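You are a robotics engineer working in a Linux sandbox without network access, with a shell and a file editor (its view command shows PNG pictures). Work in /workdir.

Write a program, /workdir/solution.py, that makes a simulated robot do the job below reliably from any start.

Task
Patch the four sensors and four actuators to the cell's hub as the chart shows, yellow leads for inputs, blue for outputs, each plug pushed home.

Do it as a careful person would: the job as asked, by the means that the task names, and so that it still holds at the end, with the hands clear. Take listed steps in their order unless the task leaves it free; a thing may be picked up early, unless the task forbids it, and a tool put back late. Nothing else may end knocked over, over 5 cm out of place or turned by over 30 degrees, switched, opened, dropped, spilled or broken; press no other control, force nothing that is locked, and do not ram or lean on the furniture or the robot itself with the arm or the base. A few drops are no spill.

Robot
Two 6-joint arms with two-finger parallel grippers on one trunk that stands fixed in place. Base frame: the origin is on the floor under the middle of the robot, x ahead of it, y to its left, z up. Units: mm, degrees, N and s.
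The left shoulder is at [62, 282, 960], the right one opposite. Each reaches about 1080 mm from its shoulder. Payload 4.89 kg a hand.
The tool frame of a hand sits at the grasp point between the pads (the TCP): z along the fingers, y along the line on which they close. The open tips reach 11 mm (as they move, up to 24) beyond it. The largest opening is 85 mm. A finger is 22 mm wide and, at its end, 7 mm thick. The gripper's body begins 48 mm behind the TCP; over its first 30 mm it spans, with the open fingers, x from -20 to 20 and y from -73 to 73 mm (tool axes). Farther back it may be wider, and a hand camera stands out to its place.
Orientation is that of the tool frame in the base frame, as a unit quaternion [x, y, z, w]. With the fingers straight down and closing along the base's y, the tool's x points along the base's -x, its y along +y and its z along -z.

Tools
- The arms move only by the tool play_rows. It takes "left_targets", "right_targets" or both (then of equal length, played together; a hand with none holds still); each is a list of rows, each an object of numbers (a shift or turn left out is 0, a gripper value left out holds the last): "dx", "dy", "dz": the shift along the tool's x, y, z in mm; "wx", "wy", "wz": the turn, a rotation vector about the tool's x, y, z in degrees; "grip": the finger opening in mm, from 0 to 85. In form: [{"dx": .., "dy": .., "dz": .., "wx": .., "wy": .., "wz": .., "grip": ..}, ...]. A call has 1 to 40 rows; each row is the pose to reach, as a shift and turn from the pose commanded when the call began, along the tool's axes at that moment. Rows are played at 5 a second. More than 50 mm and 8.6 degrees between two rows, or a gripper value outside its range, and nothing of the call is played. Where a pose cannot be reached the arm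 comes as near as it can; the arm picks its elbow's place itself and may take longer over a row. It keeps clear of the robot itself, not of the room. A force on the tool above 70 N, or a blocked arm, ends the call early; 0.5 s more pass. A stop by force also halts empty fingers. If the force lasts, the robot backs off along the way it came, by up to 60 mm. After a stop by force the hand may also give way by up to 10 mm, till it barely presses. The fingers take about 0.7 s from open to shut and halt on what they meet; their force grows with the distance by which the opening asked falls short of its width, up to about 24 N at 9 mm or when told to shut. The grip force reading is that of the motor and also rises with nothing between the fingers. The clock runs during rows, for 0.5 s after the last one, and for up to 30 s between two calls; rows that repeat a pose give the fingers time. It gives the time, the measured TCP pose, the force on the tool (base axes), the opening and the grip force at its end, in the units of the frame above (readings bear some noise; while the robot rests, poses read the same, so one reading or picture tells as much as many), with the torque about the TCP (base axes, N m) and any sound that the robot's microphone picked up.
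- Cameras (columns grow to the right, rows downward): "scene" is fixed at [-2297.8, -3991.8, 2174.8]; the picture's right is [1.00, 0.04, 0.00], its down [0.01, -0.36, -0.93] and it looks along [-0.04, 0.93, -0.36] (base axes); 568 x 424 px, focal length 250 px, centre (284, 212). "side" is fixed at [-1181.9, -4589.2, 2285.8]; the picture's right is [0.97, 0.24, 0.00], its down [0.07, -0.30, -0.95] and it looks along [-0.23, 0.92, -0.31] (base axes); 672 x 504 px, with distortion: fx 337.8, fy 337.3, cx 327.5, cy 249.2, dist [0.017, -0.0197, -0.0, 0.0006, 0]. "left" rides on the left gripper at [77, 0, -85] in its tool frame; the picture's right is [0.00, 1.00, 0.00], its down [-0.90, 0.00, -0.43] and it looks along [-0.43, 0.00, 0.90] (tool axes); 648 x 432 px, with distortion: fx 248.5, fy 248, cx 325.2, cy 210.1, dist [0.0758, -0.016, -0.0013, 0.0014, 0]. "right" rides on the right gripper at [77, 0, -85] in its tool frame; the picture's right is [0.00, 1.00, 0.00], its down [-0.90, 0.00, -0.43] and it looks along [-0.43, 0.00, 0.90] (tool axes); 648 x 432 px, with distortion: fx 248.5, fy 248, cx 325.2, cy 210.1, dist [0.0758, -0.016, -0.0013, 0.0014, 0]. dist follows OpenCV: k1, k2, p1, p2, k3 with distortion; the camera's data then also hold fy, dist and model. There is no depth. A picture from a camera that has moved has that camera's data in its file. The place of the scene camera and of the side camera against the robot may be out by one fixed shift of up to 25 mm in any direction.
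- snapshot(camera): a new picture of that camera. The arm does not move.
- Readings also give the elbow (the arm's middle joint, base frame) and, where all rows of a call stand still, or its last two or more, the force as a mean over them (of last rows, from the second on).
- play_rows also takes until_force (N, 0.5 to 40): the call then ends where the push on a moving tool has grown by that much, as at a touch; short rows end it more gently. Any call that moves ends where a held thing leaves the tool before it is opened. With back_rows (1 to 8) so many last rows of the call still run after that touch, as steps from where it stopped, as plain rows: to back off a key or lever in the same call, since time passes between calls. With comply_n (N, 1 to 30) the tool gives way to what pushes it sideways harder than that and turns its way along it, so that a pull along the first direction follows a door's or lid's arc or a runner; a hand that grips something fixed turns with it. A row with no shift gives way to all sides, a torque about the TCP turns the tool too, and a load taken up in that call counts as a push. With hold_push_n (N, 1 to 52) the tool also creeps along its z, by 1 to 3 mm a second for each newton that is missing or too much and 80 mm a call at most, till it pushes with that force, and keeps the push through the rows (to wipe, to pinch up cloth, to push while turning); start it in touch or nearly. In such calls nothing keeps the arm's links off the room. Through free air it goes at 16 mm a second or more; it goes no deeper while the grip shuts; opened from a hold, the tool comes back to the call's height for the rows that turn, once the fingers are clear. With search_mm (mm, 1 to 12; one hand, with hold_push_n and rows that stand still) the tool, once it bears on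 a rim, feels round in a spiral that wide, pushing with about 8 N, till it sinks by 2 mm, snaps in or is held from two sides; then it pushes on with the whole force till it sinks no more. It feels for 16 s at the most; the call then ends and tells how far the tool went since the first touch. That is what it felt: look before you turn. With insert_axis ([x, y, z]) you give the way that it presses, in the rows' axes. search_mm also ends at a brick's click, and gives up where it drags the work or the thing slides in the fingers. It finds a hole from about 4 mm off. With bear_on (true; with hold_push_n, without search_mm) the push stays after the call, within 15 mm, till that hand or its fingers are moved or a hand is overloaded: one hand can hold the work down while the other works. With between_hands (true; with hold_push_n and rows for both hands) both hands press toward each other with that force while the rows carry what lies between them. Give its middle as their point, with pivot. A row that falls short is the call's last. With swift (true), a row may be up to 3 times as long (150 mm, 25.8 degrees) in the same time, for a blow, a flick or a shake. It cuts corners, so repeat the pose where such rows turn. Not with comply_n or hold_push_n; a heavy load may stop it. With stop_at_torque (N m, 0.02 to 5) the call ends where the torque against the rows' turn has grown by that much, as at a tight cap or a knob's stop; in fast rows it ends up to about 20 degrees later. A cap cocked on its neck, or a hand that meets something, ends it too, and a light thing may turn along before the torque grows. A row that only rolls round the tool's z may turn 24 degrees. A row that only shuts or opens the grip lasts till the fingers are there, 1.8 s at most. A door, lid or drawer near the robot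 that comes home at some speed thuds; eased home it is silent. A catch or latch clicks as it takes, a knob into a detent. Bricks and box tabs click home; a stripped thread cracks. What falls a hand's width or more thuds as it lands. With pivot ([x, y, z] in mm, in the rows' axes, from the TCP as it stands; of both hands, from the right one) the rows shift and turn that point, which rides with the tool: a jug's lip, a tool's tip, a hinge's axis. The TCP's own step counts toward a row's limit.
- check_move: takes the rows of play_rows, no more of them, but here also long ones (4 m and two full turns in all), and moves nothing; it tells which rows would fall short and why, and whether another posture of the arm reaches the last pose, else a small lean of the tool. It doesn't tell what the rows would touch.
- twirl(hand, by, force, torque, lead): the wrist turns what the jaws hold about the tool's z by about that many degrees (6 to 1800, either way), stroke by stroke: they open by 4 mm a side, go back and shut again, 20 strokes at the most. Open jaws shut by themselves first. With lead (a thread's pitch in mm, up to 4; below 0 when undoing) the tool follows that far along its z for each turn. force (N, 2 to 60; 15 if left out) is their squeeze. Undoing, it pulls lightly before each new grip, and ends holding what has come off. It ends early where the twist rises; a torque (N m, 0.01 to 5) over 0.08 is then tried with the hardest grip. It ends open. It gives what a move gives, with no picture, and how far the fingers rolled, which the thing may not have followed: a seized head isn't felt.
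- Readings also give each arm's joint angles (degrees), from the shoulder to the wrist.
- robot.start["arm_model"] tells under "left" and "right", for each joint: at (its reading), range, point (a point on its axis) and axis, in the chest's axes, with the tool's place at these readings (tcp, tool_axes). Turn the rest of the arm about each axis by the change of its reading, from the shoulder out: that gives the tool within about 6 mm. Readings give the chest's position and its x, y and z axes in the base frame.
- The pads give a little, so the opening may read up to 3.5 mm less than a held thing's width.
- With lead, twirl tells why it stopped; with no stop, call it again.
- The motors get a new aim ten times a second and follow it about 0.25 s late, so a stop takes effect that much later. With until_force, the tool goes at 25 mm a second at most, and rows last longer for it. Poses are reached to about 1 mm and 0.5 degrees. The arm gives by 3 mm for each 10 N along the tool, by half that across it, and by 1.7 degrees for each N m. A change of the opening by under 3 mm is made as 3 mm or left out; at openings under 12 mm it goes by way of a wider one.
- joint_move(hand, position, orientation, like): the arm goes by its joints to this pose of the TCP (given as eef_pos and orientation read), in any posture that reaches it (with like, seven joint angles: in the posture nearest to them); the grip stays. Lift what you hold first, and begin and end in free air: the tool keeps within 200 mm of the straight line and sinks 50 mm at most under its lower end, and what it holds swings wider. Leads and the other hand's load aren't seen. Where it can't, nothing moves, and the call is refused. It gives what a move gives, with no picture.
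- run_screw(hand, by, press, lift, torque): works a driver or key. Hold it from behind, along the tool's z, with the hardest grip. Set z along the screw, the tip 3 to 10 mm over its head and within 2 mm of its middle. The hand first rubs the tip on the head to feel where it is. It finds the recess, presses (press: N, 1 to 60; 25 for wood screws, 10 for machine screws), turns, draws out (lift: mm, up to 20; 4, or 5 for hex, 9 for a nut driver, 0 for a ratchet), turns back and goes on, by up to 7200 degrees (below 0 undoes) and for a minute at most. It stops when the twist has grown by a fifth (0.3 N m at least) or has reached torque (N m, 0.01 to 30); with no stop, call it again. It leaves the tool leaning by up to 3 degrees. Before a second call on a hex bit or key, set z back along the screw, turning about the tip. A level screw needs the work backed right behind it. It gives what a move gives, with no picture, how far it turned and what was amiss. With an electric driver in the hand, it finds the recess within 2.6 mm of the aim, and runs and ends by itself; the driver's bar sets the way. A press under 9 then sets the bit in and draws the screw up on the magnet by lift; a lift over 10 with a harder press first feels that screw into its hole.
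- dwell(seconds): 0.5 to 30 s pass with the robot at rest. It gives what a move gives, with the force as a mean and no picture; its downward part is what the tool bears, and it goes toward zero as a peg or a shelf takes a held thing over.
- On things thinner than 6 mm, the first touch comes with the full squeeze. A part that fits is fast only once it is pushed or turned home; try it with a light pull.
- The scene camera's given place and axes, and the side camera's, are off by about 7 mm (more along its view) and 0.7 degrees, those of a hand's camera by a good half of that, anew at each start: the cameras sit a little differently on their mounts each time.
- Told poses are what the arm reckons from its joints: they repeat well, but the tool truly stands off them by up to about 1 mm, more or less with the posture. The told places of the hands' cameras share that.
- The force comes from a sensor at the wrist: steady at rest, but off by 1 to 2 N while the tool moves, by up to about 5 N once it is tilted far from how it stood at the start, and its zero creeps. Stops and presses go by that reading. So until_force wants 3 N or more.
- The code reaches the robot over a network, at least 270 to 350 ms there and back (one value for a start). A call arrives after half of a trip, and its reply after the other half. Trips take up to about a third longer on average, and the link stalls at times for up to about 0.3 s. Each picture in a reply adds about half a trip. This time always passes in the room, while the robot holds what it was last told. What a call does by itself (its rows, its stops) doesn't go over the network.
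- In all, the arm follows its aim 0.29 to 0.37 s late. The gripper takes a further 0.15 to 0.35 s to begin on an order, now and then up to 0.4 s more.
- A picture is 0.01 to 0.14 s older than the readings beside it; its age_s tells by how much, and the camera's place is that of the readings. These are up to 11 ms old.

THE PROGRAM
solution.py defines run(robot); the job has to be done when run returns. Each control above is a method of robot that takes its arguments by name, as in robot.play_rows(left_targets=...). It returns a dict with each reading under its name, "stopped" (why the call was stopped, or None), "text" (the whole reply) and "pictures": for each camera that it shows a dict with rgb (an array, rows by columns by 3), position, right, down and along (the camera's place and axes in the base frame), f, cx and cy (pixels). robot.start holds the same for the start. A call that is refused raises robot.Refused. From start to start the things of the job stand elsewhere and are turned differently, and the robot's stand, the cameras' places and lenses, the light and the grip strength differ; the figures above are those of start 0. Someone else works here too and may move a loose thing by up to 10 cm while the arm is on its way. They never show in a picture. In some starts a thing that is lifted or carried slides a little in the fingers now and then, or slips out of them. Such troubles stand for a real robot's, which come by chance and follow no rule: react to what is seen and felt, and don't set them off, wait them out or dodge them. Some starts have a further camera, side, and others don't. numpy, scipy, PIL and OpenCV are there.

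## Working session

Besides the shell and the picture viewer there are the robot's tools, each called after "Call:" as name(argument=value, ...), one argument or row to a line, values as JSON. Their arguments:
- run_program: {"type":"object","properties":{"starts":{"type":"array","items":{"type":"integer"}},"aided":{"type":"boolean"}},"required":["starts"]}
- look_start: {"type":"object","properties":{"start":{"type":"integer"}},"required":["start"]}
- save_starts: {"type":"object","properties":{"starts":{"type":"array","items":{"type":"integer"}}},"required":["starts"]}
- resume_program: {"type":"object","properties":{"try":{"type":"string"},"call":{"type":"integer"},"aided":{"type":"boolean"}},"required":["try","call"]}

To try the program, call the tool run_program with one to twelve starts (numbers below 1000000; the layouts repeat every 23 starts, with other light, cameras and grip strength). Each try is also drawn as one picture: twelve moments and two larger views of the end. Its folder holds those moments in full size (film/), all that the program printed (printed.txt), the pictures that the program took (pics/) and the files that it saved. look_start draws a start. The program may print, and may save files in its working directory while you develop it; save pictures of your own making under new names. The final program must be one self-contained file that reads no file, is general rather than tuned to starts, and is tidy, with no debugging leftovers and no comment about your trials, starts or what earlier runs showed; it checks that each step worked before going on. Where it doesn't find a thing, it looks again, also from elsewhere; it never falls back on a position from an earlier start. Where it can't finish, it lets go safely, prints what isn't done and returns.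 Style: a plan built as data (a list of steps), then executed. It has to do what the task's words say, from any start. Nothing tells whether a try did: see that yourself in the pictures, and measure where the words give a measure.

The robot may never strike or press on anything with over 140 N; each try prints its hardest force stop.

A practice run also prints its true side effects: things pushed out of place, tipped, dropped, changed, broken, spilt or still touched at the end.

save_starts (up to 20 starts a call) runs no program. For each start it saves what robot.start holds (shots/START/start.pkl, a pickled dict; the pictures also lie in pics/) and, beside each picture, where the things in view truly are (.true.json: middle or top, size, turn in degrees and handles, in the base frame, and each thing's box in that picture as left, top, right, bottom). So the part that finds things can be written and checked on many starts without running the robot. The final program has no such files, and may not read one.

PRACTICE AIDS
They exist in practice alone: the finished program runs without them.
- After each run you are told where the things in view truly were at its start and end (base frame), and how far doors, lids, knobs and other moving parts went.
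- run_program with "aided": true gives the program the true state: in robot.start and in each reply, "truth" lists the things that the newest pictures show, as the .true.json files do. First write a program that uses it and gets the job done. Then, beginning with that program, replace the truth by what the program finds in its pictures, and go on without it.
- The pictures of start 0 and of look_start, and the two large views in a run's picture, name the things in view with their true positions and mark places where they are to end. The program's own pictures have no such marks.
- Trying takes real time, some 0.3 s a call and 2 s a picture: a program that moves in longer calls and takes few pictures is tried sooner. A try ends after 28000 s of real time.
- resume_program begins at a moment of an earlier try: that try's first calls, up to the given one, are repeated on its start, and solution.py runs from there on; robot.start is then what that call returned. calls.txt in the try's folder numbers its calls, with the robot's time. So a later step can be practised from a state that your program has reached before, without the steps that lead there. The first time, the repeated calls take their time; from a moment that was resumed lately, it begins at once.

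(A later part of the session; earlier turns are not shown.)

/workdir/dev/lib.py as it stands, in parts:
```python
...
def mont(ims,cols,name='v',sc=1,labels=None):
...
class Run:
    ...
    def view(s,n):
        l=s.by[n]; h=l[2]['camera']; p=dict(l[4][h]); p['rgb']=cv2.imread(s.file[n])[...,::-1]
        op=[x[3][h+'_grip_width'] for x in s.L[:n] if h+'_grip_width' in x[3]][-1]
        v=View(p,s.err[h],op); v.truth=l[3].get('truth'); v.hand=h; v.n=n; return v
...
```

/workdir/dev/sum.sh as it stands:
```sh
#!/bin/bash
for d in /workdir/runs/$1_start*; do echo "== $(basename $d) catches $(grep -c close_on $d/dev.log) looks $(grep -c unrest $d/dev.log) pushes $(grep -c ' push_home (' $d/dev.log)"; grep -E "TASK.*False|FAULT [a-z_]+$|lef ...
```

Call:
run_program(
  starts=[15,18,19,20,21,22,26,34],
)

```text
start 15: the program ran to its end; ended at 925 s after 452 calls; force stops 0; side effects: none; picture: runs/015_start15/film.png
truly, at the start (base frame, mm): yellow lead middle [828.0, 241.0, 743.0]; yellow plug middle [671.0, 236.0, 746.0], turned -88.0 degrees; yellow plug middle [984.0, 247.0, 746.0], turned -88.0 degrees; yellow lead middle [804.0, 277.0, 743.0]; yellow plug middle [647.0, 274.0, 746.0], turned -89.0 degrees; yellow plug middle [961.0, 281.0, 746.0], turned -89.0 degrees; yellow lead middle [837.0, 313.0, 743.0]; yellow plug middle [680.0, 316.0, 746.0], turned -91.0 degrees; yellow plug middle [994.0, 312.0, 746.0], turned -91.0 degrees; yellow lead middle [850.0, 345.0, 743.0]; yellow plug middle [693.0, 348.0, 746.0], turned -90.0 degrees; yellow plug middle [1007.0, 345.0, 746.0], turned -91.0 degrees; blue lead middle [801.0, -211.0, 743.0]; blue plug middle [645.0, -197.0, 746.0], turned -95.0 degrees; blue plug middle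 [957.0, -227.0, 746.0], turned -96.0 degrees; blue lead middle [810.0, -259.0, 743.0]
truly, at the end (base frame, mm): yellow lead middle [824.0, 66.0, 860.0]; yellow plug middle [858.0, 114.0, 791.0], turned 159.0 degrees; yellow plug middle [750.0, 30.0, 791.0], turned 146.0 degrees; yellow lead middle [877.0, 86.0, 810.0]; yellow plug middle [793.0, 114.0, 791.0], turned 171.0 degrees; yellow plug middle [906.0, 29.0, 791.0], turned 152.0 degrees; yellow lead middle [803.0, 91.0, 834.0]; yellow plug middle [729.0, 114.0, 791.0], turned 169.0 degrees; yellow plug middle [802.0, 30.0, 791.0], turned 154.0 degrees; yellow lead middle [916.0, 65.0, 860.0]; yellow plug middle [923.0, 114.0, 791.0], turned 162.0 degrees; yellow plug middle [854.0, 30.0, 791.0], turned 149.0 degrees; blue lead middle [820.0, -67.0, 812.0]; blue plug middle [729.0, -94.0, 791.0], turned 10.0 degrees; blue plug middle [853.0, -10.0, 791.0], turned 28.0 degrees; blue lead middle [880.0, -49.0, 860.0]
truly, parts that move: brown spares box lid turns from 90 (shut) to 0 (open) degrees: 0 at the start, 0 to 0 on the way, 0 at the end; brown spares box lid flap turns from 90 (shut) to 0 (open) degrees: 0 at the start, 0 to 0 on the way, 0 at the end; brown spares box right lid wing turns from 90 (shut) to 0 (open) degrees: 0 at the start, 0 to 0 on the way, 0 at the end; brown spares box left lid wing turns from 90 (shut) to 0 (open) degrees: 0 at the start, 0 to 0 on the way, 0 at the end; brown spares box back wall turns from 90 (shut) to 0 (open) degrees: -0 at the start, -0 to -0 on the way, -0 at the end; brown spares box right back ear turns from 90 (shut) to 0 (open) degrees: 0 at the start, 0 to 0 on the way, 0 at the end; brown spares box left back ear turns from 90 (shut) to 0 (open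) degrees: 0 at the start, 0 to 0 on the way, 0 at the end
All eight leads are patched.
seated 16 t 924.7 troubles 0

start 18: the program ran to its end; ended at 944 s after 450 calls; force stops 0; side effects: none; picture: runs/015_start18/film.png
truly, at the start (base frame, mm): yellow lead middle [789.0, 146.0, 744.0]; yellow plug middle [633.0, 147.0, 746.0], turned -91.0 degrees; yellow plug middle [946.0, 147.0, 747.0], turned -92.0 degrees; yellow lead middle [858.0, 145.0, 743.0]; yellow plug middle [705.0, 177.0, 746.0], turned -99.0 degrees; yellow plug middle [1011.0, 114.0, 746.0], turned -100.0 degrees; yellow lead middle [794.0, 214.0, 743.0]; yellow plug middle [637.0, 203.0, 746.0], turned -86.0 degrees; yellow plug middle [950.0, 227.0, 746.0], turned -86.0 degrees; yellow lead middle [912.0, 266.0, 743.0]; yellow plug middle [758.0, 293.0, 746.0], turned -100.0 degrees; yellow plug middle [1067.0, 241.0, 746.0], turned -100.0 degrees; blue lead middle [817.0, -303.0, 743.0]; blue plug middle [660.0, -308.0, 746.0], turned -89.0 degrees; blue plug middle [974.0, -300.0, 746.0], turned -89.0 degrees; blue lead middle [796.0, -359.0, 743.0]
truly, at the end (base frame, mm): yellow lead middle [800.0, -12.0, 838.0]; yellow plug middle [728.0, 14.0, 791.0], turned 163.0 degrees; yellow plug middle [802.0, -70.0, 791.0], turned 150.0 degrees; yellow lead middle [826.0, -31.0, 862.0]; yellow plug middle [858.0, 14.0, 791.0], turned 175.0 degrees; yellow plug middle [750.0, -70.0, 791.0], turned 153.0 degrees; yellow lead middle [877.0, -14.0, 809.0]; yellow plug middle [793.0, 14.0, 791.0], turned 173.0 degrees; yellow plug middle [906.0, -70.0, 791.0], turned 155.0 degrees; yellow lead middle [913.0, -33.0, 863.0]; yellow plug middle [923.0, 14.0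, 791.0], turned 158.0 degrees; yellow plug middle [853.0, -70.0, 791.0], turned 150.0 degrees; blue lead middle [801.0, -156.0, 863.0]; blue plug middle [793.0, -194.0, 791.0], turned 9.0 degrees; blue plug middle [749.0, -110.0, 791.0], turned 27.0 degrees; blue lead middle [882.0, -142.0, 859.0]
truly, parts that move: brown spares box lid flap turns from 90 (shut) to 0 (open) degrees: 0 at the start, 0 to 0 on the way, 0 at the end; brown spares box lid turns from 90 (shut) to 0 (open) degrees: 0 at the start, 0 to 0 on the way, 0 at the end; brown spares box right lid wing turns from 90 (shut) to 0 (open) degrees: 0 at the start, 0 to 0 on the way, 0 at the end; brown spares box left lid wing turns from 90 (shut) to 0 (open) degrees: 0 at the start, 0 to 0 on the way, 0 at the end; brown spares box back wall turns from 90 (shut) to 0 (open) degrees: -0 at the start, -0 to -0 on the way, -0 at the end; brown spares box right back ear turns from 90 (shut) to 0 (open) degrees: 0 at the start, 0 to 0 on the way, 0 at the end; brown spares box left back ear turns from 90 (shut) to 0 (open) degrees: 0 at the start, 0 to 0 on the way, 0 at the end
All eight leads are patched.
seated 16 t 943.7 troubles 0

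start 19: the program ran to its end; ended at 1947 s after 988 calls; force stops 0; side effects: none; picture: runs/015_start19/film.png
truly, at the start (base frame, mm): yellow lead middle [809.0, 218.0, 743.0]; yellow plug middle [652.0, 218.0, 746.0], turned -90.0 degrees; yellow plug middle [966.0, 220.0, 746.0], turned -90.0 degrees; yellow lead middle [783.0, 255.0, 743.0]; yellow plug middle [626.0, 252.0, 746.0], turned -89.0 degrees; yellow plug middle [940.0, 259.0, 746.0], turned -89.0 degrees; yellow lead middle [896.0, 306.0, 744.0]; yellow plug middle [745.0, 268.0, 746.0], turned -70.0 degrees; yellow plug middle [1052.0, 325.0, 746.0], turned -88.0 degrees; yellow lead middle [779.0, 324.0, 743.0]; yellow plug middle [622.0, 315.0, 746.0], turned -85.0 degrees; yellow plug middle [936.0, 333.0, 746.0], turned -87.0 degrees; blue lead middle [784.0, -193.0, 743.0]; blue plug middle [628.0, -186.0, 746.0], turned -93.0 degrees; blue plug middle [941.0, -202.0, 746.0], turned -93.0 degrees; blue lead middle [829.0, -257.0, 743.0]
truly, at the end (base frame, mm): yellow lead middle [800.0, 88.0, 839.0]; yellow plug middle [728.0, 114.0, 791.0], turned 161.0 degrees; yellow plug middle [801.0, 30.0, 791.0], turned 145.0 degrees; yellow lead middle [880.0, 94.0, 828.0]; yellow plug middle [793.0, 114.0, 791.0], turned 173.0 degrees; yellow plug middle [906.0, 30.0, 791.0], turned 149.0 degrees; yellow lead middle [1135.0, 440.0, 744.0]; yellow plug middle [995.0, 368.0, 746.0], turned -62.0 degrees; yellow plug middle [1273.0, 513.0, 747.0], turned -66.0 degrees; yellow lead middle [916.0, 66.0, 860.0]; yellow plug middle [923.0, 114.0, 791.0], turned 163.0 degrees; yellow plug middle [854.0, 30.0, 791.0], turned 147.0 degrees; blue lead middle [925.0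, -62.0, 818.0]; blue plug middle [858.0, -94.0, 791.0], turned 7.0 degrees; blue plug middle [906.0, -10.0, 791.0], turned 32.0 degrees; blue lead middle [883.0, -46.0, 858.0]
truly, parts that move: brown spares box right lid wing turns from 90 (shut) to 0 (open) degrees: 0 at the start, 0 to 0 on the way, 0 at the end; brown spares box lid flap turns from 90 (shut) to 0 (open) degrees: 0 at the start, 0 to 0 on the way, 0 at the end; brown spares box lid turns from 90 (shut) to 0 (open) degrees: 0 at the start, 0 to 0 on the way, 0 at the end
Not done: no plug is home in PROXIMITY, IN 4.
seated 14 t 1946.9 troubles 14

start 20: the program ran to its end; ended at 910 s after 445 calls; force stops 0; side effects: none; picture: runs/015_start20/film.png
truly, at the start (base frame, mm): yellow lead middle [791.0, 276.0, 743.0]; yellow plug middle [634.0, 276.0, 746.0], turned -89.0 degrees; yellow plug middle [947.0, 279.0, 746.0], turned -89.0 degrees; yellow lead middle [853.0, 299.0, 743.0]; yellow plug middle [696.0, 311.0, 746.0], turned -94.0 degrees; yellow plug middle [1009.0, 288.0, 746.0], turned -94.0 degrees; yellow lead middle [895.0, 405.0, 743.0]; yellow plug middle [752.0, 346.0, 746.0], turned -65.0 degrees; yellow plug middle [1047.0, 414.0, 746.0], turned -104.0 degrees; yellow lead middle [830.0, 416.0, 744.0]; yellow plug middle [694.0, 409.0, 746.0], turned -55.0 degrees; yellow plug middle [928.0, 314.0, 746.0], turned -154.0 degrees; blue lead middle [892.0, -207.0, 743.0]; blue plug middle [737.0, -185.0, 746.0], turned -100.0 degrees; blue plug middle [1046.0, -234.0, 746.0], turned -104.0 degrees; blue lead middle [774.0, -255.0, 745.0]
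truly, at the end (base frame, mm): yellow lead middle [915.0, 112.0, 860.0]; yellow plug middle [923.0, 164.0, 791.0], turned 167.0 degrees; yellow plug middle [854.0, 80.0, 791.0], turned 129.0 degrees; yellow lead middle [879.0, 135.0, 812.0]; yellow plug middle [794.0, 164.0, 791.0], turned 166.0 degrees; yellow plug middle [906.0, 79.0, 791.0], turned 147.0 degrees; yellow lead middle [824.0, 120.0, 863.0]; yellow plug middle [858.0, 164.0, 791.0], turned 170.0 degrees; yellow plug middle [749.0, 79.0, 791.0], turned 153.0 degrees; yellow lead middle [800.0, 136.0, 839.0]; yellow plug middle [729.0, 164.0, 791.0], turned 152.0 degrees; yellow plug middle [802.0, 80.0, 791.0], turned 149.0 degrees; blue lead middle [880.0, 1.0, 863.0]; blue plug middle [923.0, -45.0, 791.0], turned 9.0 degrees; blue plug middle [802.0, 40.0, 791.0], turned 29.0 degrees; blue lead middle [924.0, -12.0, 835.0]
All eight leads are patched.
seated 16 t 910.0 troubles 0

start 21: the program ran to its end; ended at 1506 s after 831 calls; force stops 0; side effects: none; picture: runs/015_start21/film.png
truly, at the start (base frame, mm): yellow lead middle [808.0, 331.0, 743.0]; yellow plug middle [651.0, 332.0, 746.0], turned -90.0 degrees; yellow plug middle [964.0, 332.0, 746.0], turned -90.0 degrees; yellow lead middle [866.0, 417.0, 745.0]; yellow plug middle [715.0, 376.0, 746.0], turned -74.0 degrees; yellow plug middle [1021.0, 429.0, 746.0], turned -93.0 degrees; yellow lead middle [808.0, 407.0, 743.0]; yellow plug middle [653.0, 432.0, 746.0], turned -99.0 degrees; yellow plug middle [961.0, 372.0, 746.0], turned -108.0 degrees; yellow lead middle [871.0, 472.0, 743.0]; yellow plug middle [715.0, 476.0, 746.0], turned -91.0 degrees; yellow plug middle [1028.0, 469.0, 746.0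], turned -91.0 degrees; blue lead middle [795.0, -91.0, 743.0]; blue plug middle [638.0, -78.0, 746.0], turned -95.0 degrees; blue plug middle [951.0, -107.0, 746.0], turned -95.0 degrees; blue lead middle [905.0, -134.0, 743.0]
truly, at the end (base frame, mm): yellow lead middle [881.0, 186.0, 819.0]; yellow plug middle [794.0, 214.0, 791.0], turned 154.0 degrees; yellow plug middle [906.0, 129.0, 791.0], turned 145.0 degrees; yellow lead middle [825.0, 160.0, 859.0]; yellow plug middle [859.0, 214.0, 791.0], turned -46.0 degrees; yellow plug middle [750.0, 129.0, 791.0], turned -10.0 degrees; yellow lead middle [917.0, 174.0, 863.0]; yellow plug middle [923.0, 214.0, 791.0], turned 173.0 degrees; yellow plug middle [854.0, 130.0, 791.0], turned 153.0 degrees; yellow lead middle [799.0, 188.0, 839.0]; yellow plug middle [729.0, 214.0, 791.0], turned 164.0 degrees; yellow plug middle [802.0, 130.0, 791.0], turned 149.0 degrees; blue lead middle [921.0, 39.0, 808.0]; blue plug middle [859.0, 5.0, 792.0], turned 7.0 degrees; blue plug middle [906.0, 90.0, 791.0], turned 26.0 degrees; blue lead middle [880.0, 60.0, 860.0]
truly, parts that move: brown spares box lid turns from 90 (shut) to 0 (open) degrees: 0 at the start, 0 to 0 on the way, 0 at the end; brown spares box lid flap turns from 90 (shut) to 0 (open) degrees: 0 at the start, 0 to 0 on the way, 0 at the end; brown spares box right lid wing turns from 90 (shut) to 0 (open) degrees: 0 at the start, 0 to 0 on the way, 0 at the end; brown spares box left lid wing turns from 90 (shut) to 0 (open) degrees: 0 at the start, 0 to 0 on the way, 0 at the end; brown spares box right back ear turns from 90 (shut) to 0 (open) degrees: 0 at the start, 0 to 0 on the way, 0 at the end; brown spares box back wall turns from 90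 (shut) to 0 (open) degrees: -0 at the start, -0 to -0 on the way, -0 at the end; brown spares box left back ear turns from 90 (shut) to 0 (open) degrees: 0 at the start, 0 to 0 on the way, 0 at the end
Not done: no plug is home in GRIPPER VALVE, OUT 4.
seated 14 t 1506.2 troubles 13

start 22: the program ran to its end; ended at 913 s after 446 calls; force stops 0; side effects: none; picture: runs/015_start22/film.png
truly, at the start (base frame, mm): yellow lead middle [785.0, 219.0, 743.0]; yellow plug middle [629.0, 207.0, 746.0], turned -85.0 degrees; yellow plug middle [941.0, 232.0, 746.0], turned -85.0 degrees; yellow lead middle [805.0, 271.0, 743.0]; yellow plug middle [648.0, 272.0, 746.0], turned -90.0 degrees; yellow plug middle [962.0, 273.0, 746.0], turned -90.0 degrees; yellow lead middle [835.0, 314.0, 743.0]; yellow plug middle [678.0, 308.0, 746.0], turned -88.0 degrees; yellow plug middle [991.0, 321.0, 746.0], turned -88.0 degrees; yellow lead middle [786.0, 366.0, 743.0]; yellow plug middle [630.0, 356.0, 746.0], turned -86.0 degrees; yellow plug middle [942.0, 377.0, 746.0], turned -86.0 degrees; blue lead middle [788.0, -197.0, 743.0]; blue plug middle [632.0, -188.0, 746.0], turned -94.0 degrees; blue plug middle [945.0, -208.0, 746.0], turned -94.0 degrees; blue lead middle [788.0, -248.0, 743.0]
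truly, at the end (base frame, mm): yellow lead middle [916.0, 65.0, 860.0]; yellow plug middle [923.0, 114.0, 791.0], turned 159.0 degrees; yellow plug middle [854.0, 30.0, 791.0], turned 145.0 degrees; yellow lead middle [877.0, 86.0, 809.0]; yellow plug middle [793.0, 114.0, 791.0], turned 174.0 degrees; yellow plug middle [905.0, 29.0, 791.0], turned 150.0 degrees; yellow lead middle [825.0, 67.0, 863.0]; yellow plug middle [859.0, 114.0, 791.0], turned -173.0 degrees; yellow plug middle [749.0, 29.0, 792.0], turned 130.0 degrees; yellow lead middle [801.0, 88.0, 837.0]; yellow plug middle [729.0, 114.0, 791.0], turned 164.0 degrees; yellow plug middle [802.0, 30.0, 791.0], turned 147.0 degrees; blue lead middle [820.0, -68.0, 812.0]; blue plug middle [729.0, -95.0, 791.0], turned 7.0 degrees; blue plug middle [854.0, -10.0, 791.0], turned 26.0 degrees; blue lead middle [920.0, -65.0, 841.0]
truly, parts that move: brown spares box lid flap turns from 90 (shut) to 0 (open) degrees: 0 at the start, 0 to 0 on the way, 0 at the end; brown spares box lid turns from 90 (shut) to 0 (open) degrees: 0 at the start, 0 to 0 on the way, 0 at the end; brown spares box left lid wing turns from 90 (shut) to 0 (open) degrees: 0 at the start, 0 to 0 on the way, 0 at the end; brown spares box right lid wing turns from 90 (shut) to 0 (open) degrees: 0 at the start, 0 to 0 on the way, 0 at the end; brown spares box back wall turns from 90 (shut) to 0 (open) degrees: -0 at the start, -0 to -0 on the way, -0 at the end; brown spares box right back ear turns from 90 (shut) to 0 (open) degrees: 0 at the start, 0 to 0 on the way, 0 at the end; brown spares box left back ear turns from 90 (shut) to 0 (open) degrees: 0 at the start, 0 to 0 on the way, 0 at the end
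All eight leads are patched.
seated 16 t 912.9 troubles 0

start 26: the program ran to its end; ended at 895 s after 448 calls; force stops 0; side effects: none; picture: runs/015_start26/film.png
truly, at the start (base frame, mm): yellow lead middle [811.0, 223.0, 743.0]; yellow plug middle [655.0, 231.0, 746.0], turned -92.0 degrees; yellow plug middle [968.0, 218.0, 746.0], turned -92.0 degrees; yellow lead middle [797.0, 262.0, 743.0]; yellow plug middle [641.0, 262.0, 746.0], turned -90.0 degrees; yellow plug middle [954.0, 263.0, 746.0], turned -90.0 degrees; yellow lead middle [882.0, 311.0, 743.0]; yellow plug middle [726.0, 297.0, 746.0], turned -84.0 degrees; yellow plug middle [1038.0, 328.0, 746.0], turned -84.0 degrees; yellow lead middle [817.0, 352.0, 743.0]; yellow plug middle [661.0, 370.0, 746.0], turned -96.0 degrees; yellow plug middle [973.0, 336.0, 746.0], turned -96.0 degrees; blue lead middle [789.0, -198.0, 743.0]; blue plug middle [633.0, -191.0, 746.0], turned -93.0 degrees; blue plug middle [946.0, -207.0, 746.0], turned -93.0 degrees; blue lead middle [816.0, -249.0, 743.0]
truly, at the end (base frame, mm): yellow lead middle [826.0, 64.0, 860.0]; yellow plug middle [859.0, 114.0, 791.0], turned 158.0 degrees; yellow plug middle [750.0, 30.0, 791.0], turned 148.0 degrees; yellow lead middle [878.0, 86.0, 809.0]; yellow plug middle [794.0, 114.0, 791.0], turned 172.0 degrees; yellow plug middle [906.0, 29.0, 791.0], turned 153.0 degrees; yellow lead middle [914.0, 75.0, 865.0]; yellow plug middle [923.0, 114.0, 791.0], turned 172.0 degrees; yellow plug middle [853.0, 30.0, 791.0], turned 149.0 degrees; yellow lead middle [801.0, 90.0, 836.0]; yellow plug middle [728.0, 114.0, 791.0], turned 166.0 degrees; yellow plug middle [802.0, 30.0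, 791.0], turned 146.0 degrees; blue lead middle [924.0, -60.0, 813.0]; blue plug middle [859.0, -94.0, 791.0], turned 8.0 degrees; blue plug middle [906.0, -10.0, 791.0], turned 27.0 degrees; blue lead middle [882.0, -44.0, 859.0]
truly, parts that move: brown spares box lid flap turns from 90 (shut) to 0 (open) degrees: 0 at the start, 0 to 0 on the way, 0 at the end; brown spares box lid turns from 90 (shut) to 0 (open) degrees: 0 at the start, 0 to 0 on the way, 0 at the end; brown spares box right lid wing turns from 90 (shut) to 0 (open) degrees: 0 at the start, 0 to 0 on the way, 0 at the end; brown spares box left lid wing turns from 90 (shut) to 0 (open) degrees: 0 at the start, 0 to 0 on the way, 0 at the end; brown spares box back wall turns from 90 (shut) to 0 (open) degrees: -0 at the start, -0 to -0 on the way, -0 at the end; brown spares box right back ear turns from 90 (shut) to 0 (open) degrees: 0 at the start, 0 to 0 on the way, 0 at the end; brown spares box left back ear turns from 90 (shut) to 0 (open) degrees: 0 at the start, 0 to 0 on the way, 0 at the end
All eight leads are patched.
seated 16 t 894.4 troubles 0

start 34: the program ran to its end; ended at 947 s after 458 calls; force stops 0; side effects: none; picture: runs/015_start34/film.png
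truly, at the start (base frame, mm): yellow lead middle [910.0, 279.0, 746.0]; yellow plug middle [754.0, 273.0, 746.0], turned -90.0 degrees; yellow plug middle [1066.0, 295.0, 746.0], turned -87.0 degrees; yellow lead middle [880.0, 284.0, 743.0]; yellow plug middle [727.0, 315.0, 746.0], turned -99.0 degrees; yellow plug middle [1034.0, 256.0, 746.0], turned -97.0 degrees; yellow lead middle [824.0, 353.0, 743.0]; yellow plug middle [668.0, 364.0, 746.0], turned -94.0 degrees; yellow plug middle [981.0, 343.0, 746.0], turned -94.0 degrees; yellow lead middle [842.0, 451.0, 743.0]; yellow plug middle [688.0, 478.0, 746.0], turned -99.0 degrees; yellow plug middle [997.0, 426.0, 746.0], turned -99.0 degrees; blue lead middle [809.0, -174.0, 743.0]; blue plug middle [652.0, -171.0, 746.0], turned -91.0 degrees; blue plug middle [965.0, -179.0, 746.0], turned -92.0 degrees; blue lead middle [878.0, -233.0, 743.0]
truly, at the end (base frame, mm): yellow lead middle [828.0, 110.0, 861.0]; yellow plug middle [859.0, 164.0, 791.0], turned -93.0 degrees; yellow plug middle [750.0, 80.0, 791.0], turned 41.0 degrees; yellow lead middle [877.0, 136.0, 809.0]; yellow plug middle [794.0, 164.0, 791.0], turned 172.0 degrees; yellow plug middle [906.0, 79.0, 791.0], turned 153.0 degrees; yellow lead middle [913.0, 125.0, 865.0]; yellow plug middle [923.0, 164.0, 791.0], turned 172.0 degrees; yellow plug middle [854.0, 79.0, 791.0], turned 151.0 degrees; yellow lead middle [801.0, 137.0, 838.0]; yellow plug middle [729.0, 164.0, 791.0], turned 164.0 degrees; yellow plug middle [802.0, 80.0, 791.0], turned 149.0 degrees; blue lead middle [819.0, -18.0, 811.0]; blue plug middle [729.0, -44.0, 791.0], turned 13.0 degrees; blue plug middle [854.0, 40.0, 791.0], turned 27.0 degrees; blue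 lead middle [879.0, 4.0, 862.0]
truly, parts that move: brown spares box lid flap turns from 90 (shut) to 0 (open) degrees: 0 at the start, 0 to 0 on the way, 0 at the end; brown spares box right lid wing turns from 90 (shut) to 0 (open) degrees: 0 at the start, 0 to 0 on the way, 0 at the end; brown spares box lid turns from 90 (shut) to 0 (open) degrees: 0 at the start, 0 to 0 on the way, 0 at the end; brown spares box left lid wing turns from 90 (shut) to 0 (open) degrees: 0 at the start, 0 to 0 on the way, 0 at the end
All eight leads are patched.
seated 16 t 947.0 troubles 0
```

```bash
cd /workdir/dev; ./sum.sh 015 170 | awk '{k=$0; sub(/^\[[0-9 ]*\]/,"",k); if(k!=p)print; p=k}'
```

```text
== 015_start15 catches 16 looks 16 pushes 16
== 015_start18 catches 16 looks 16 pushes 16
[76 162]     play_rows ['until_force'] stopped in row 14 (left hand): the force on the tool changed by as much as was asked; the commanded pose now lies on the row's line
[121 265]     play_rows ['until_force'] stopped in row 16 (left hand): the force on the tool changed by as much as was asked; the commanded pose now lies on the row's lin
== 015_start19 catches 15 looks 15 pushes 17
[120 246]     play_rows ['until_force'] stopped in row 10 (left hand): the force on the tool changed by as much as was asked; the commanded pose now lies on the row's lin
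[125 262]     play_rows ['until_force'] stopped in row 11 (left hand): the force on the tool changed by as much as was asked; the commanded pose now lies on the row's lin
[234 495] patch BELT MOTOR to OUT 2 FAIL the plug didn't go home in OUT 2
[270 572] patch BELT MOTOR to OUT 2 FAIL a move was stopped: stopped in row 10 (left hand): the arm was blocked (forearm on something outside); the commanded pose is now 
[468 974] patch PROXIMITY to IN 4 FAIL no loose yellow lead is in sight and in reach
== 015_start20 catches 16 looks 16 pushes 16
[69 136]     play_rows ['until_force'] stopped in row 10 (right hand): the force on the tool changed by as much as was asked; the commanded pose now lies on the row's lin
== 015_start21 catches 15 looks 15 pushes 14
[76 147]     play_rows ['until_force'] stopped in row 11 (right hand): the force on the tool changed by as much as was asked; the commanded pose now lies on the row's lin
[130 251] patch BUZZER to OUT 1 FAIL a plug has moved in the fingers
[407 792]     play_rows ['until_force'] stopped in row 13 (right hand): the force on the tool changed by as much as was asked; the commanded pose now lies on the row's li
[450 869] patch GRIPPER VALVE to OUT 4 FAIL no loose blue lead is in sight and in reach
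== 015_start22 catches 16 looks 16 pushes 17
[229 464]     play_rows ['until_force'] stopped in row 9 (right hand): the force on the tool changed by as much as was asked; the commanded pose now lies on the row's lin
[295 600]     play_rows ['until_force'] stopped in row 4 (right hand): the force on the tool changed by as much as was asked; the commanded pose now lies on the row's lin
== 015_start26 catches 16 looks 16 pushes 16
== 015_start34 catches 16 looks 16 pushes 18
[280 569]     play_rows ['until_force'] stopped in row 11 (left hand): the force on the tool changed by as much as was asked; the commanded pose now lies on the row's lin
[427 869]     play_rows ['until_force'] stopped in row 8 (left hand): the force on the tool changed by as much as was asked; the commanded pose now lies on the row's line
[439 900]     play_rows ['until_force'] stopped in row 9 (right hand): the force on the tool changed by as much as was asked; the commanded pose now lies on the row's lin
```

```bash
cd /workdir/dev; sed -E 's/; the commanded pose.*got//' ../runs/015_start19/dev.log | awk -F'[][ ]' '($2>=222 && $2<=292) || ($2>=436 && $2<=470)' | cut -c1-330; echo; grep -E "find_lead \(left|cost" ../runs/015_start19/dev.log | cut -c1-200
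```

```text
[224 463]    body_end 0.00
[226 469]    body_end 1.00
[226 469]    ready left True 12.8 []
[227 469]    body_end -0.25
[227 469]    ready right True 12.8 []
[229 471]    body_end 0.25
[229 471]    ready left True 12.8 []
[229 471] push_home (left,Pose[842.8 -10.  809.5]r-5)
[231 491]     play_rows ['insert_axis', 'hold_push_n', 'search_mm'] None the left tool went since the first touch: [-2.0, 0.5, -4.2] ('left', [839.7, -9.0, 812.9], [5.8, -7.9, 5.1], 12.8)
[232 494]     play_rows ['until_force'] stopped in row 11 (left hand): the force on the tool changed by as much as was asked  ('left', [838.9, -9.3, 812.0], [-0.7, -0.4, -0.9], 12.8)
[232 494]   -> push_home False
[234 495]    body_end -2.00
[234 495]    ready left False 12.8 []
[234 495] == TASK patch BELT MOTOR to OUT 2 False patch BELT MOTOR to OUT 2: the plug didn't go home in OUT 2
[235 498] hang (right,[ 720.6 -269.9  850. ])
[242 512]    find_plugs (P[ 752.2 -272.8  861.4][-70. -23. -68.]m0.12)
[247 521]    find_plugs (P[ 750.3 -272.3  861. ][-77. -13. -62.]m0.15)
[252 530]    find_plugs (P[ 751.6 -273.3  860.5][-70. -20. -68.]m0.11)
[258 544]    find_plugs (P[ 734.4 -296.4  860. ][-59.  44. -68.]m0.14)
[263 552]    find_plugs (P[ 734.2 -296.3  860. ][-59.  45. -67.]m0.13)
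[269 568]    find_plugs (P[ 745.7 -251.7  857.5][-18. -72. -67.]m0.10)
[270 572]     play_rows [] stopped in row 10 (left hand): the arm was blocked (forearm on something outside) the left forearm leant on something, up to 72 N | hardest press of base, trunk or arm so far: 34 N | stops so far: 1 ('left', [694.2, -193.4, 846.0], [1.5, -1.1, -2.0], 44.4)
[270 572] == TASK patch BELT MOTOR to OUT 2 False patch BELT MOTOR to OUT 2: a move was stopped: stopped in row 10 (left hand): the arm was blocked (forearm on something outside); the commanded pose is now the measured one
[270 572] hang (right,[ 720.6 -269.9  850. ])
[275 581]    find_plugs (P[ 749.7 -275.4  858.7][-70. -22. -68.]m0.12)
[280 590]    find_plugs (P[ 749.6 -275.   858.8][-69. -24. -69.]m0.12)
[285 599]    find_plugs (P[ 749.2 -274.8  858.6][-72. -19. -67.]m0.11)
[291 613]    find_plugs (P[ 733.7 -295.4  858.7][-58.  44. -68.]m0.14)
[439 920]    find_plugs (P[1001.1  370.7  747.1][-86. -50.  -6.]m0.17)
[443 927]    find_plugs (P[904.7  29.4 787.9][-30.   7. -95.]m0.18,P[790.7 112.5 793.9][-36. -13. -93.]m0.21,P[923.2 114.8 788.9][-35.   2. -94.]m0.25,P[800.7  30.2 790.7][-75.  51. -41.]m0.28,P[847.5  32.6 796.6][-82.  38. -42.]m0.29,P[727.2 114.5 781.4][-83.  25.  49.]m0.33,P[890.7  85.5 765.7][ 32. -89. -33.]m0.34)
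[447 936]    find_plugs (P[792.4 113.7 789.9][-43.  24. -87.]m0.24,P[726.7 116.8 781.4][-94.  33.  -6.]m0.27,P[845.8  75.9 737.1][41.  3. 91.]m0.36)
[452 945]    find_plugs ()
[456 951]    find_plugs ()
[460 956]    find_plugs ()
[464 964]    find_plugs (P[851.6  28.8 791.8][-36. -18. -92.]m0.18,P[799.3  28.6 793.5][-25. -23. -94.]m0.20,P[791.4 110.8 793.4][-18. -43. -88.]m0.22,P[728.1 111.3 792.8][-12. -52. -85.]m0.23,P[906.4  30.8 787.6][-46. -21. -86.]m0.25,P[727.7 106.9 805.1][11. 99.  8.]m0.29,P[919.1  38.  777.4][82. 57.  6.]m0.31)
[468 974]    find_plugs ()
[468 974] TROUBLE find_lead no loose yellow lead is in sight and in reach
[468 974] == TASK patch PROXIMITY to IN 4 False patch PROXIMITY to IN 4: no loose yellow lead is in sight and in reach
[468 974] find_lead (yellow)

[31 56]   -> find_lead cost 6 (left,P[632.2 251.4 745.7][-100.   -2.    1.]m0.09,Pose[632.4 251.4 764.6]r1)
[82 166]   -> find_lead cost 6 (right,P[ 632.5 -185.4  745.5][-100.    5.   -1.]m0.10,Pose[ 632.3 -185.4  764.5]r-3)
[143 302]   -> find_lead cost 7 (left,P[628.1 315.2 746.3][-100.  -10.    2.]m0.09,Pose[628.4 315.3 765.3]r6)
[194 406]   -> find_lead cost 10 (right,P[ 672.4 -351.7  745.7][-99.  -1. -11.]m0.11,Pose[ 670.4 -351.7  764.6]r0)
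[329 691]   -> find_lead cost 7 (left,P[658.3 217.2 744.5][-100.   -4.   -4.]m0.10,Pose[657.6 217.2 763.5]r2)
[380 797]   -> find_lead cost 10 (right,P[ 676.2 -258.5  745.8][-99.   6. -11.]m0.10,Pose[ 674.  -258.4  764.7]r-4)
[935 1828]   -> find_lead cost 11 (right,P[ 684.4 -301.3  744.7][-98. -12. -13.]m0.11,Pose[ 681.9 -301.6  763.5]r7)
```

```bash
cd /workdir/dev; sed -E 's/; the commanded pose.*got//' ../runs/015_start21/dev.log | awk -F'[][ ]' '($2>=120 && $2<=135) || ($2>=410 && $2<=452)' | cut -c1-330; echo; grep -E "cost" ../runs/015_start21/dev.log | cut -c1-200
```

```text
[121 238]    find_plugs (P[ 710.6 -169.5  849.1][  2. -12. -99.]m0.14)
[124 241]    unrest 0.025245918
[124 241] close_on (right,blue,P[ 710.4 -169.5  849.1][  1. -10. -99.]m0.13,250)
[127 246]    body_end 0.00
[129 251]    body_end 0.00
[129 251]    ready left True 12.8 []
[130 251]    body_end 2.00
[130 251]    ready right False 12.8 []
[130 251] == TASK patch BUZZER to OUT 1 False patch BUZZER to OUT 1: a plug has moved in the fingers
[131 254] hang (left,[ 720.8 -169.7  850. ])
[412 802]    body_end 0.25
[412 802]    ready left True 12.8 []
[412 802] push_home (left,Pose[852.9 223.1 809.4]r-65)
[414 808]     play_rows ['insert_axis', 'hold_push_n', 'search_mm'] stopped in row 6 (left hand): it sank and bears again, or is held from two sides the left tool went since the first touch: [-0.2, 1.0, -7.7] | heard: snap ('left', [853.7, 224.5, 808.0], [-0.6, 2.3, 2.3], 12.8)
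[414 808]   -> push_home True
[417 816] == TASK patch PROXIMITY to IN 4 True 
[417 816] find_lead (blue)
[421 822]    find_plugs (P[1026.1 -242.5  745.6][ 86. -51.  -1.]m0.10,P[764.  -88.4 747.4][-90.  42.  11.]m0.10,P[727.8   3.1 791.8][ -8. -48. -87.]m0.21,P[863.5  10.4 791.8][57. 81. 10.]m0.23,P[850.7  85.6 792.4][-22. -35. -91.]m0.23,P[799.8  86.  792. ][-18. -42. -89.]m0.24)
[425 830]    find_plugs (P[764.3 -89.2 748.1][-87.  49.  -4.]m0.11,P[1024.6 -242.1  747. ][ 88. -47.  -4.]m0.12)
[429 838]    find_plugs (P[764.3 -88.2 746.8][-89.  45.   3.]m0.13)
[434 846]    find_plugs ()
[438 850]    find_plugs ()
[442 855]    find_plugs ()
[446 861]    find_plugs (P[797.5  91.7 797.9][-35.  24. -91.]m0.19,P[727.7   8.  791.2][ -5.  57. -82.]m0.21,P[763.7 -87.9 747.1][-91.  42.  -7.]m0.24,P[726.8  12.9 805.9][ 11. -99.   5.]m0.26,P[908.2  86.8 794.7][ 81. -41. -41.]m0.26,P[725.7  17.9 817.4][  9. -99.   7.]m0.28,P[729.4  -4.  786.7][ 10. -99.  11.]m0.31,P[855.1  86
[450 869]    find_plugs ()
[450 869] TROUBLE find_lead no loose blue lead is in sight and in reach
[450 869] == TASK patch GRIPPER VALVE to OUT 4 False patch GRIPPER VALVE to OUT 4: no loose blue lead is in sight and in reach
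[450 869] find_lead (blue)

[31 59]   -> find_lead cost 6 (left,P[655.7 331.5 743.9][-100.   -0.    2.]m0.10,Pose[656.  331.5 762.9]r0)
[90 178]   -> find_lead cost 7 (right,P[643.6 -77.5 745.7][-99.   9.  -4.]m0.09,Pose[642.9 -77.4 764.7]r-5)
[165 318]   -> find_lead cost 8 (left,P[658.5 430.4 746.1][-99.  16.   2.]m0.10,Pose[658.9 430.3 765.1]r-9)
[216 421]   -> find_lead cost 8 (right,P[ 647.1 -207.8  745.5][-99.  13.  -6.]m0.10,Pose[ 645.9 -207.7  764.5]r-7)
[267 519]   -> find_lead cost 7 (left,P[719.1 476.  746. ][-100.    0.    5.]m0.10,Pose[720.  476.  764.9]r-0)
[318 618]   -> find_lead cost 7 (right,P[ 754.4 -147.8  745.7][-100.   -8.    2.]m0.11,Pose[ 754.8 -147.7  764.7]r4)
[369 716]   -> find_lead cost 9 (left,P[671.7 374.6 746.6][-99.  -1.  13.]m0.10,Pose[674.2 374.6 765.4]r0)
```

```bash
cd /workdir/dev; cat > q5.py <<'E'
from lib import *
R=Run('015_start19'); ims=[R.view(n).rgb for n in (29,141,327,439)]; lab=['19:29','141','327','439']
R=Run('015_start21'); ims+=[R.view(n).rgb for n in (88,421)]; lab+=['21:88','421']
mont(ims,3,labels=lab,sc=.85)
E
python3 q5.py; sed -E 's/; the commanded pose.*got//' ../runs/015_start19/dev.log | awk -F'[][ ]' '($2>=25 && $2<=36)||($2>=140 && $2<=146) || ($2>=292 && $2<=335) || ($2>=430 && $2<=437)' | cut -c1-330; ls ../runs/015_start19/film
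```

```text
[26 47]    read_chart {'IN 2': 'LIGHT BARRIER', 'IN 4': 'PROXIMITY', 'IN 1': 'DOOR SWITCH', 'IN 3': 'PRESSURE', 'OUT 3': 'BEACON', 'OUT 1': 'BUZZER', 'OUT 4': 'GRIPPER VALVE', 'OUT 2': 'BELT MOTOR'}
[26 47] == TASK read the chart True 
[26 47] find_lead (yellow)
[31 56]    find_plugs (P[628.  315.2 745.6][-99. -10.   3.]m0.09,P[632.2 251.4 745.7][-100.   -2.    1.]m0.09,P[658.1 217.6 746.8][-99.   1.  17.]m0.10,P[931.3 331.8 744.8][99.  7. -9.]m0.11,P[935.4 258.6 745. ][100.   0.  -6.]m0.12,P[961.4 219.  745. ][100.   0.  -4.]m0.12,P[749.1 268.3 748. ][-89. -36.  27.]m0.18)
[31 56]   -> find_lead cost 6 (left,P[632.2 251.4 745.7][-100.   -2.    1.]m0.09,Pose[632.4 251.4 764.6]r1)
[36 69] hang (left,[720.6 290.1 850. ])
[143 302]    find_plugs (P[628.1 315.2 746.3][-100.  -10.    2.]m0.09,P[658.5 217.5 746.4][-100.   -3.   -2.]m0.10,P[745.5 281.7 746. ][-96. -27.  -0.]m0.11,P[961.7 219.1 745.4][100.  -1.  -9.]m0.11,P[930.9 331.7 745.6][100.   6.  -6.]m0.12,P[791.8 115.7 791.5][-16.  42. -89.]m0.19)
[143 302]   -> find_lead cost 7 (left,P[628.1 315.2 746.3][-100.  -10.    2.]m0.09,Pose[628.4 315.3 765.3]r6)
[296 621]    find_plugs (P[ 733.6 -295.3  858.8][-59.  44. -68.]m0.13)
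[302 637]    find_plugs (P[ 745.4 -252.2  857.7][-19. -72. -67.]m0.11)
[305 641]    unrest 0.041505095
[305 641] close_on (left,blue,P[ 745.7 -252.1  857.2][-21. -70. -69.]m0.16,140)
[308 646]    body_end -1.00
[310 652]    body_end 1.25
[310 652]    ready left True 12.8 []
[311 652]    body_end 0.25
[311 652]    ready right True 12.8 []
[313 654]    body_end 0.25
[313 654]    ready left True 12.8 []
[313 654] push_home (left,Pose[842.9 -10.  808.3]r-5)
[315 660]     play_rows ['insert_axis', 'hold_push_n', 'search_mm'] stopped in row 6 (left hand): it sank and bears again, or is held from two sides the left tool went since the first touch: [-0.4, -0.1, -7.6] | heard: snap | hardest press of base, trunk or arm so far: 34 N | stops so far: 1 ('left', [843.3, -9.5, 807.8], [0.2, 
[315 660]   -> push_home True
[320 671]    body_end 0.00
[320 671]    ready right True 12.8 []
[320 671] push_home (right,Pose[ 724.2 -104.8  808.5]r65)
[322 678]     play_rows ['insert_axis', 'hold_push_n', 'search_mm'] stopped in row 6 (right hand): it sank and bears again, or is held from two sides the right tool went since the first touch: [-0.2, -0.7, -7.2] | heard: snap | hardest press of base, trunk or arm so far: 34 N | stops so far: 1 ('right', [723.4, -105.2, 808.0], [
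[322 678]   -> push_home True
[325 686] == TASK patch BELT MOTOR to OUT 2 True 
[325 686] find_lead (yellow)
[329 691]    find_plugs (P[658.3 217.2 744.5][-100.   -4.   -4.]m0.10,P[961.9 219.  744.5][100.   1.  -4.]m0.12,P[792.  115.2 790.5][-17.  39. -91.]m0.19,P[1002.9  371.   745. ][-88. -47.  -1.]m0.21,P[852.4  31.9 790. ][-19.  33. -92.]m0.24,P[800.4 102.  772.4][ 59. -80.   8.]m0.34)
[329 691]   -> find_lead cost 7 (left,P[658.3 217.2 744.5][-100.   -4.   -4.]m0.10,Pose[657.6 217.2 763.5]r2)
[334 703] hang (left,[720.6 290.1 850. ])
[431 902]    find_plugs (P[793.  113.9 788.3][-22.  46. -86.]m0.20,P[728.6 113.7 788.1][-12.  51. -85.]m0.20,P[1004.   371.5  745. ][-88. -47.  -9.]m0.21,P[802.   29.  786.9][-16.  46. -87.]m0.26,P[727.9 116.8 798.3][ 24. -96.  11.]m0.27)
[435 911]    find_plugs (P[1000.8  370.3  746.9][-89. -46.   1.]m0.16,P[793.6 114.6 789.8][ 13.  49. -86.]m0.21,P[905.4  31.1 789.5][-17.  44. -88.]m0.23,P[923.8 111.8 785.8][-23.  57. -79.]m0.26,P[794.2 120.4 803.9][-21. -98.   7.]m0.29,P[927.3 104.2 777. ][-31.  42. -85.]m0.29,P[802.7  42.7 804.7][-21. -84.  50.]m0.31,P[922.1 
00_0s.png
01_54s.png
02_110s.png
03_172s.png
04_274s.png
05_435s.png
06_678s.png
07_883s.png
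08_1099s.png
09_1287s.png
10_1589s.png
11_1947s.png
```

View /workdir/view/v.png

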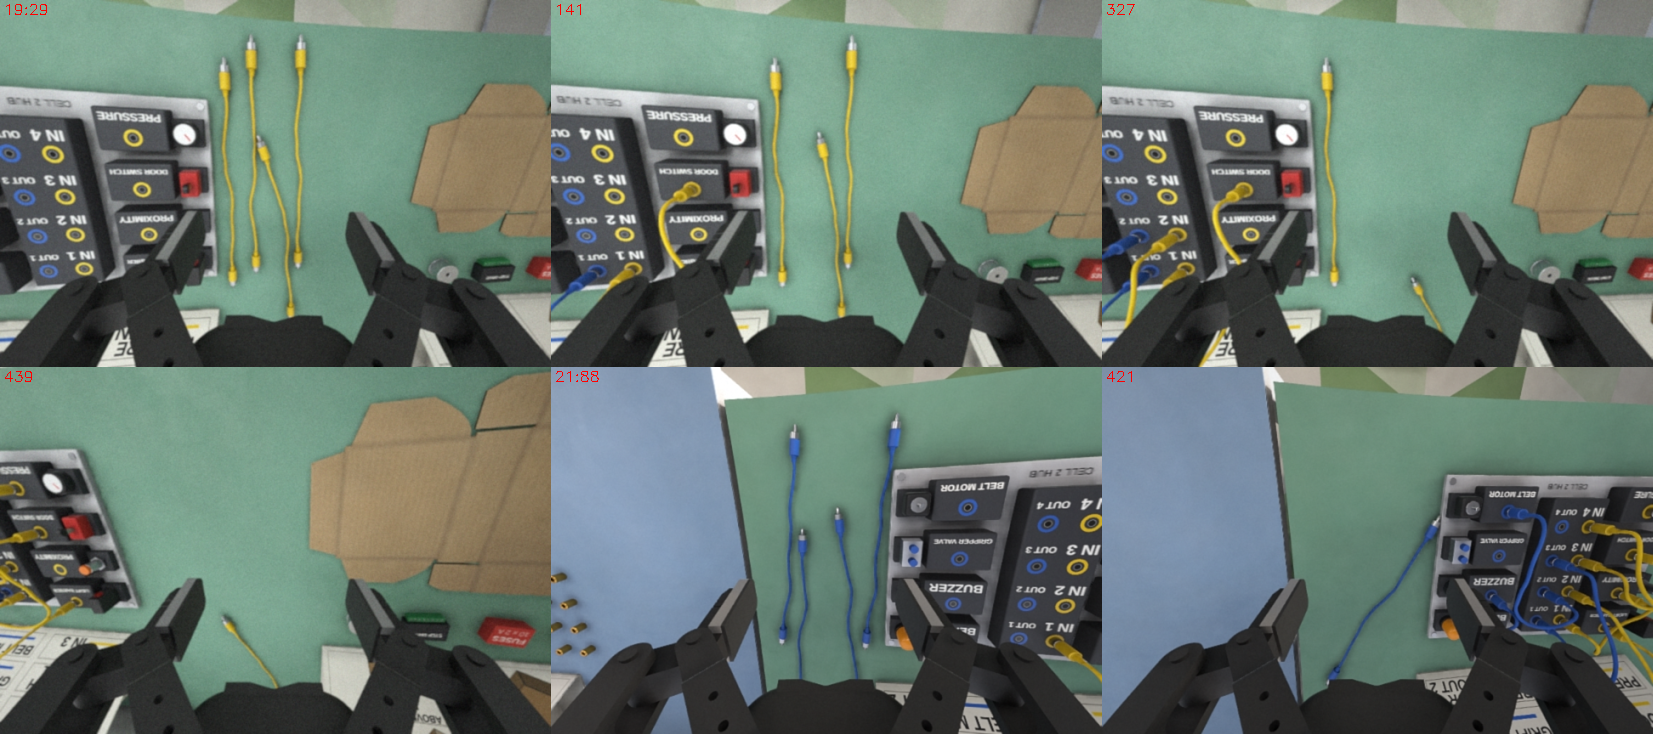

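```bash
cd /workdir/dev; grep -E "find_plugs" ../runs/015_start21/dev.log | awk -F'[][ ]' '$2==90||$2==216||$2==318||$2==421' | cut -c1-330;  grep -E "find_plugs" ../runs/015_start21/dev.log | awk -F'[][ ]' '$2==165||$2==267||$2==369' | cut -c1-330; cat > q5.py <<'E'
from lib import *
R=Run('015_start19'); ns=[n for n in R.file if 143<=n<=170][:6]; ims=[R.view(n).rgb for n in ns]; lab=ns
R=Run('015_start21'); ns=[214,316,320]; ims+=[R.view(n).rgb for n in ns]; lab+=ns
mont(ims,3,labels=lab,sc=.8)
for n in range(143,152): 
    r=Run('015_start19').by[n]; print(n,r[1],r[3].get('time_s'),r[3].get('left_eef_pos'),r[3].get('heard'))
E
python3 q5.py
```

```text
[90 178]    find_plugs (P[643.6 -77.5 745.7][-99.   9.  -4.]m0.09,P[ 647.1 -207.9  745.8][-99.  13.  -7.]m0.10,P[ 754.2 -147.8  746. ][-99.  -9.   5.]m0.10,P[ 946.8 -252.1  745.8][ 99. -15.  -9.]m0.11,P[ 946.3 -105.4  745.2][99. -6. -8.]m0.11,P[ 785.4 -206.4  746.3][-100.    9.    3.]m0.11)
[216 421]    find_plugs (P[ 647.1 -207.8  745.5][-99.  13.  -6.]m0.10,P[ 754.3 -147.7  745.7][-99.  -9.   6.]m0.11,P[ 947.6 -252.4  745.1][ 98. -16. -11.]m0.11,P[ 785.3 -206.3  746.6][-99.   9.   4.]m0.11,P[858.2   4.4 800.2][74. 43. 52.]m0.21)
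[318 618]    find_plugs (P[ 754.4 -147.8  745.7][-100.   -8.    2.]m0.11,P[ 783.7 -205.2  746.7][-100.    9.    4.]m0.11,P[856.4   4.4 790.9][-41. -37. -83.]m0.22,P[727.9   3.4 791.3][ -7. -47. -88.]m0.23,P[851.4  87.  791.1][-23. -34. -91.]m0.24,P[866.5  15.9 782.8][51. 82. 26.]m0.30)
[421 822]    find_plugs (P[1026.1 -242.5  745.6][ 86. -51.  -1.]m0.10,P[764.  -88.4 747.4][-90.  42.  11.]m0.10,P[727.8   3.1 791.8][ -8. -48. -87.]m0.21,P[863.5  10.4 791.8][57. 81. 10.]m0.23,P[850.7  85.6 792.4][-22. -35. -91.]m0.23,P[799.8  86.  792. ][-18. -42. -89.]m0.24)
[165 318]    find_plugs (P[719.3 475.7 746.7][-100.   -1.    7.]m0.09,P[658.5 430.4 746.1][-99.  16.   2.]m0.10,P[719.9 377.2 747. ][-96. -28.   4.]m0.10,P[1014.3  428.9  746.5][100.  -6.  -7.]m0.12,P[954.7 374.  745.9][ 95. -32.  -5.]m0.12,P[1021.2  469.5  746.4][100.   1.  -6.]m0.12,P[791.9 216.  790.6][-25.  36. -90.]m0.17)
[267 519]    find_plugs (P[719.1 476.  746. ][-100.    0.    5.]m0.10,P[672.1 376.2 746.6][-99.   5.  13.]m0.11,P[972.6 409.7 745.6][ 95.  28. -11.]m0.11,P[1022.7  470.   744.8][100.   1.  -7.]m0.11,P[791.8 215.8 790.4][-23.  36. -90.]m0.17,P[856.4 125.9 781.3][-11.  32. -94.]m0.27,P[798.7 204.5 775.3][ 62. -78.  10.]m0.32)
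[369 716]    find_plugs (P[671.7 374.6 746.6][-99.  -1.  13.]m0.10,P[971.9 408.7 746.3][97. 25. -7.]m0.12,P[791.7 216.1 791. ][-25.  38. -89.]m0.17,P[727.9 214.9 789.3][-12.  53. -84.]m0.17,P[799.2 133.9 792.3][-19.  37. -91.]m0.25,P[729.3 206.6 782. ][ 24. -96.  12.]m0.30,P[855.  127.8 784.5][-19.  35. -92.]m0.32)
143 snapshot None None None
144 play_rows 307.7 [628.5, 315.2, 819.8] None
145 snapshot None None None
146 play_rows 310.0 [628.5, 315.2, 787.0] None
147 play_rows 311.9 [628.0, 315.1, 765.1] None
148 play_rows 313.9 [628.2, 315.1, 764.6] None
149 play_rows 317.9 [720.3, 359.4, 1009.1] None
150 play_rows 320.9 [720.2, 359.6, 1138.9] None
151 play_rows 325.5 [720.1, 359.6, 1139.1] None
```

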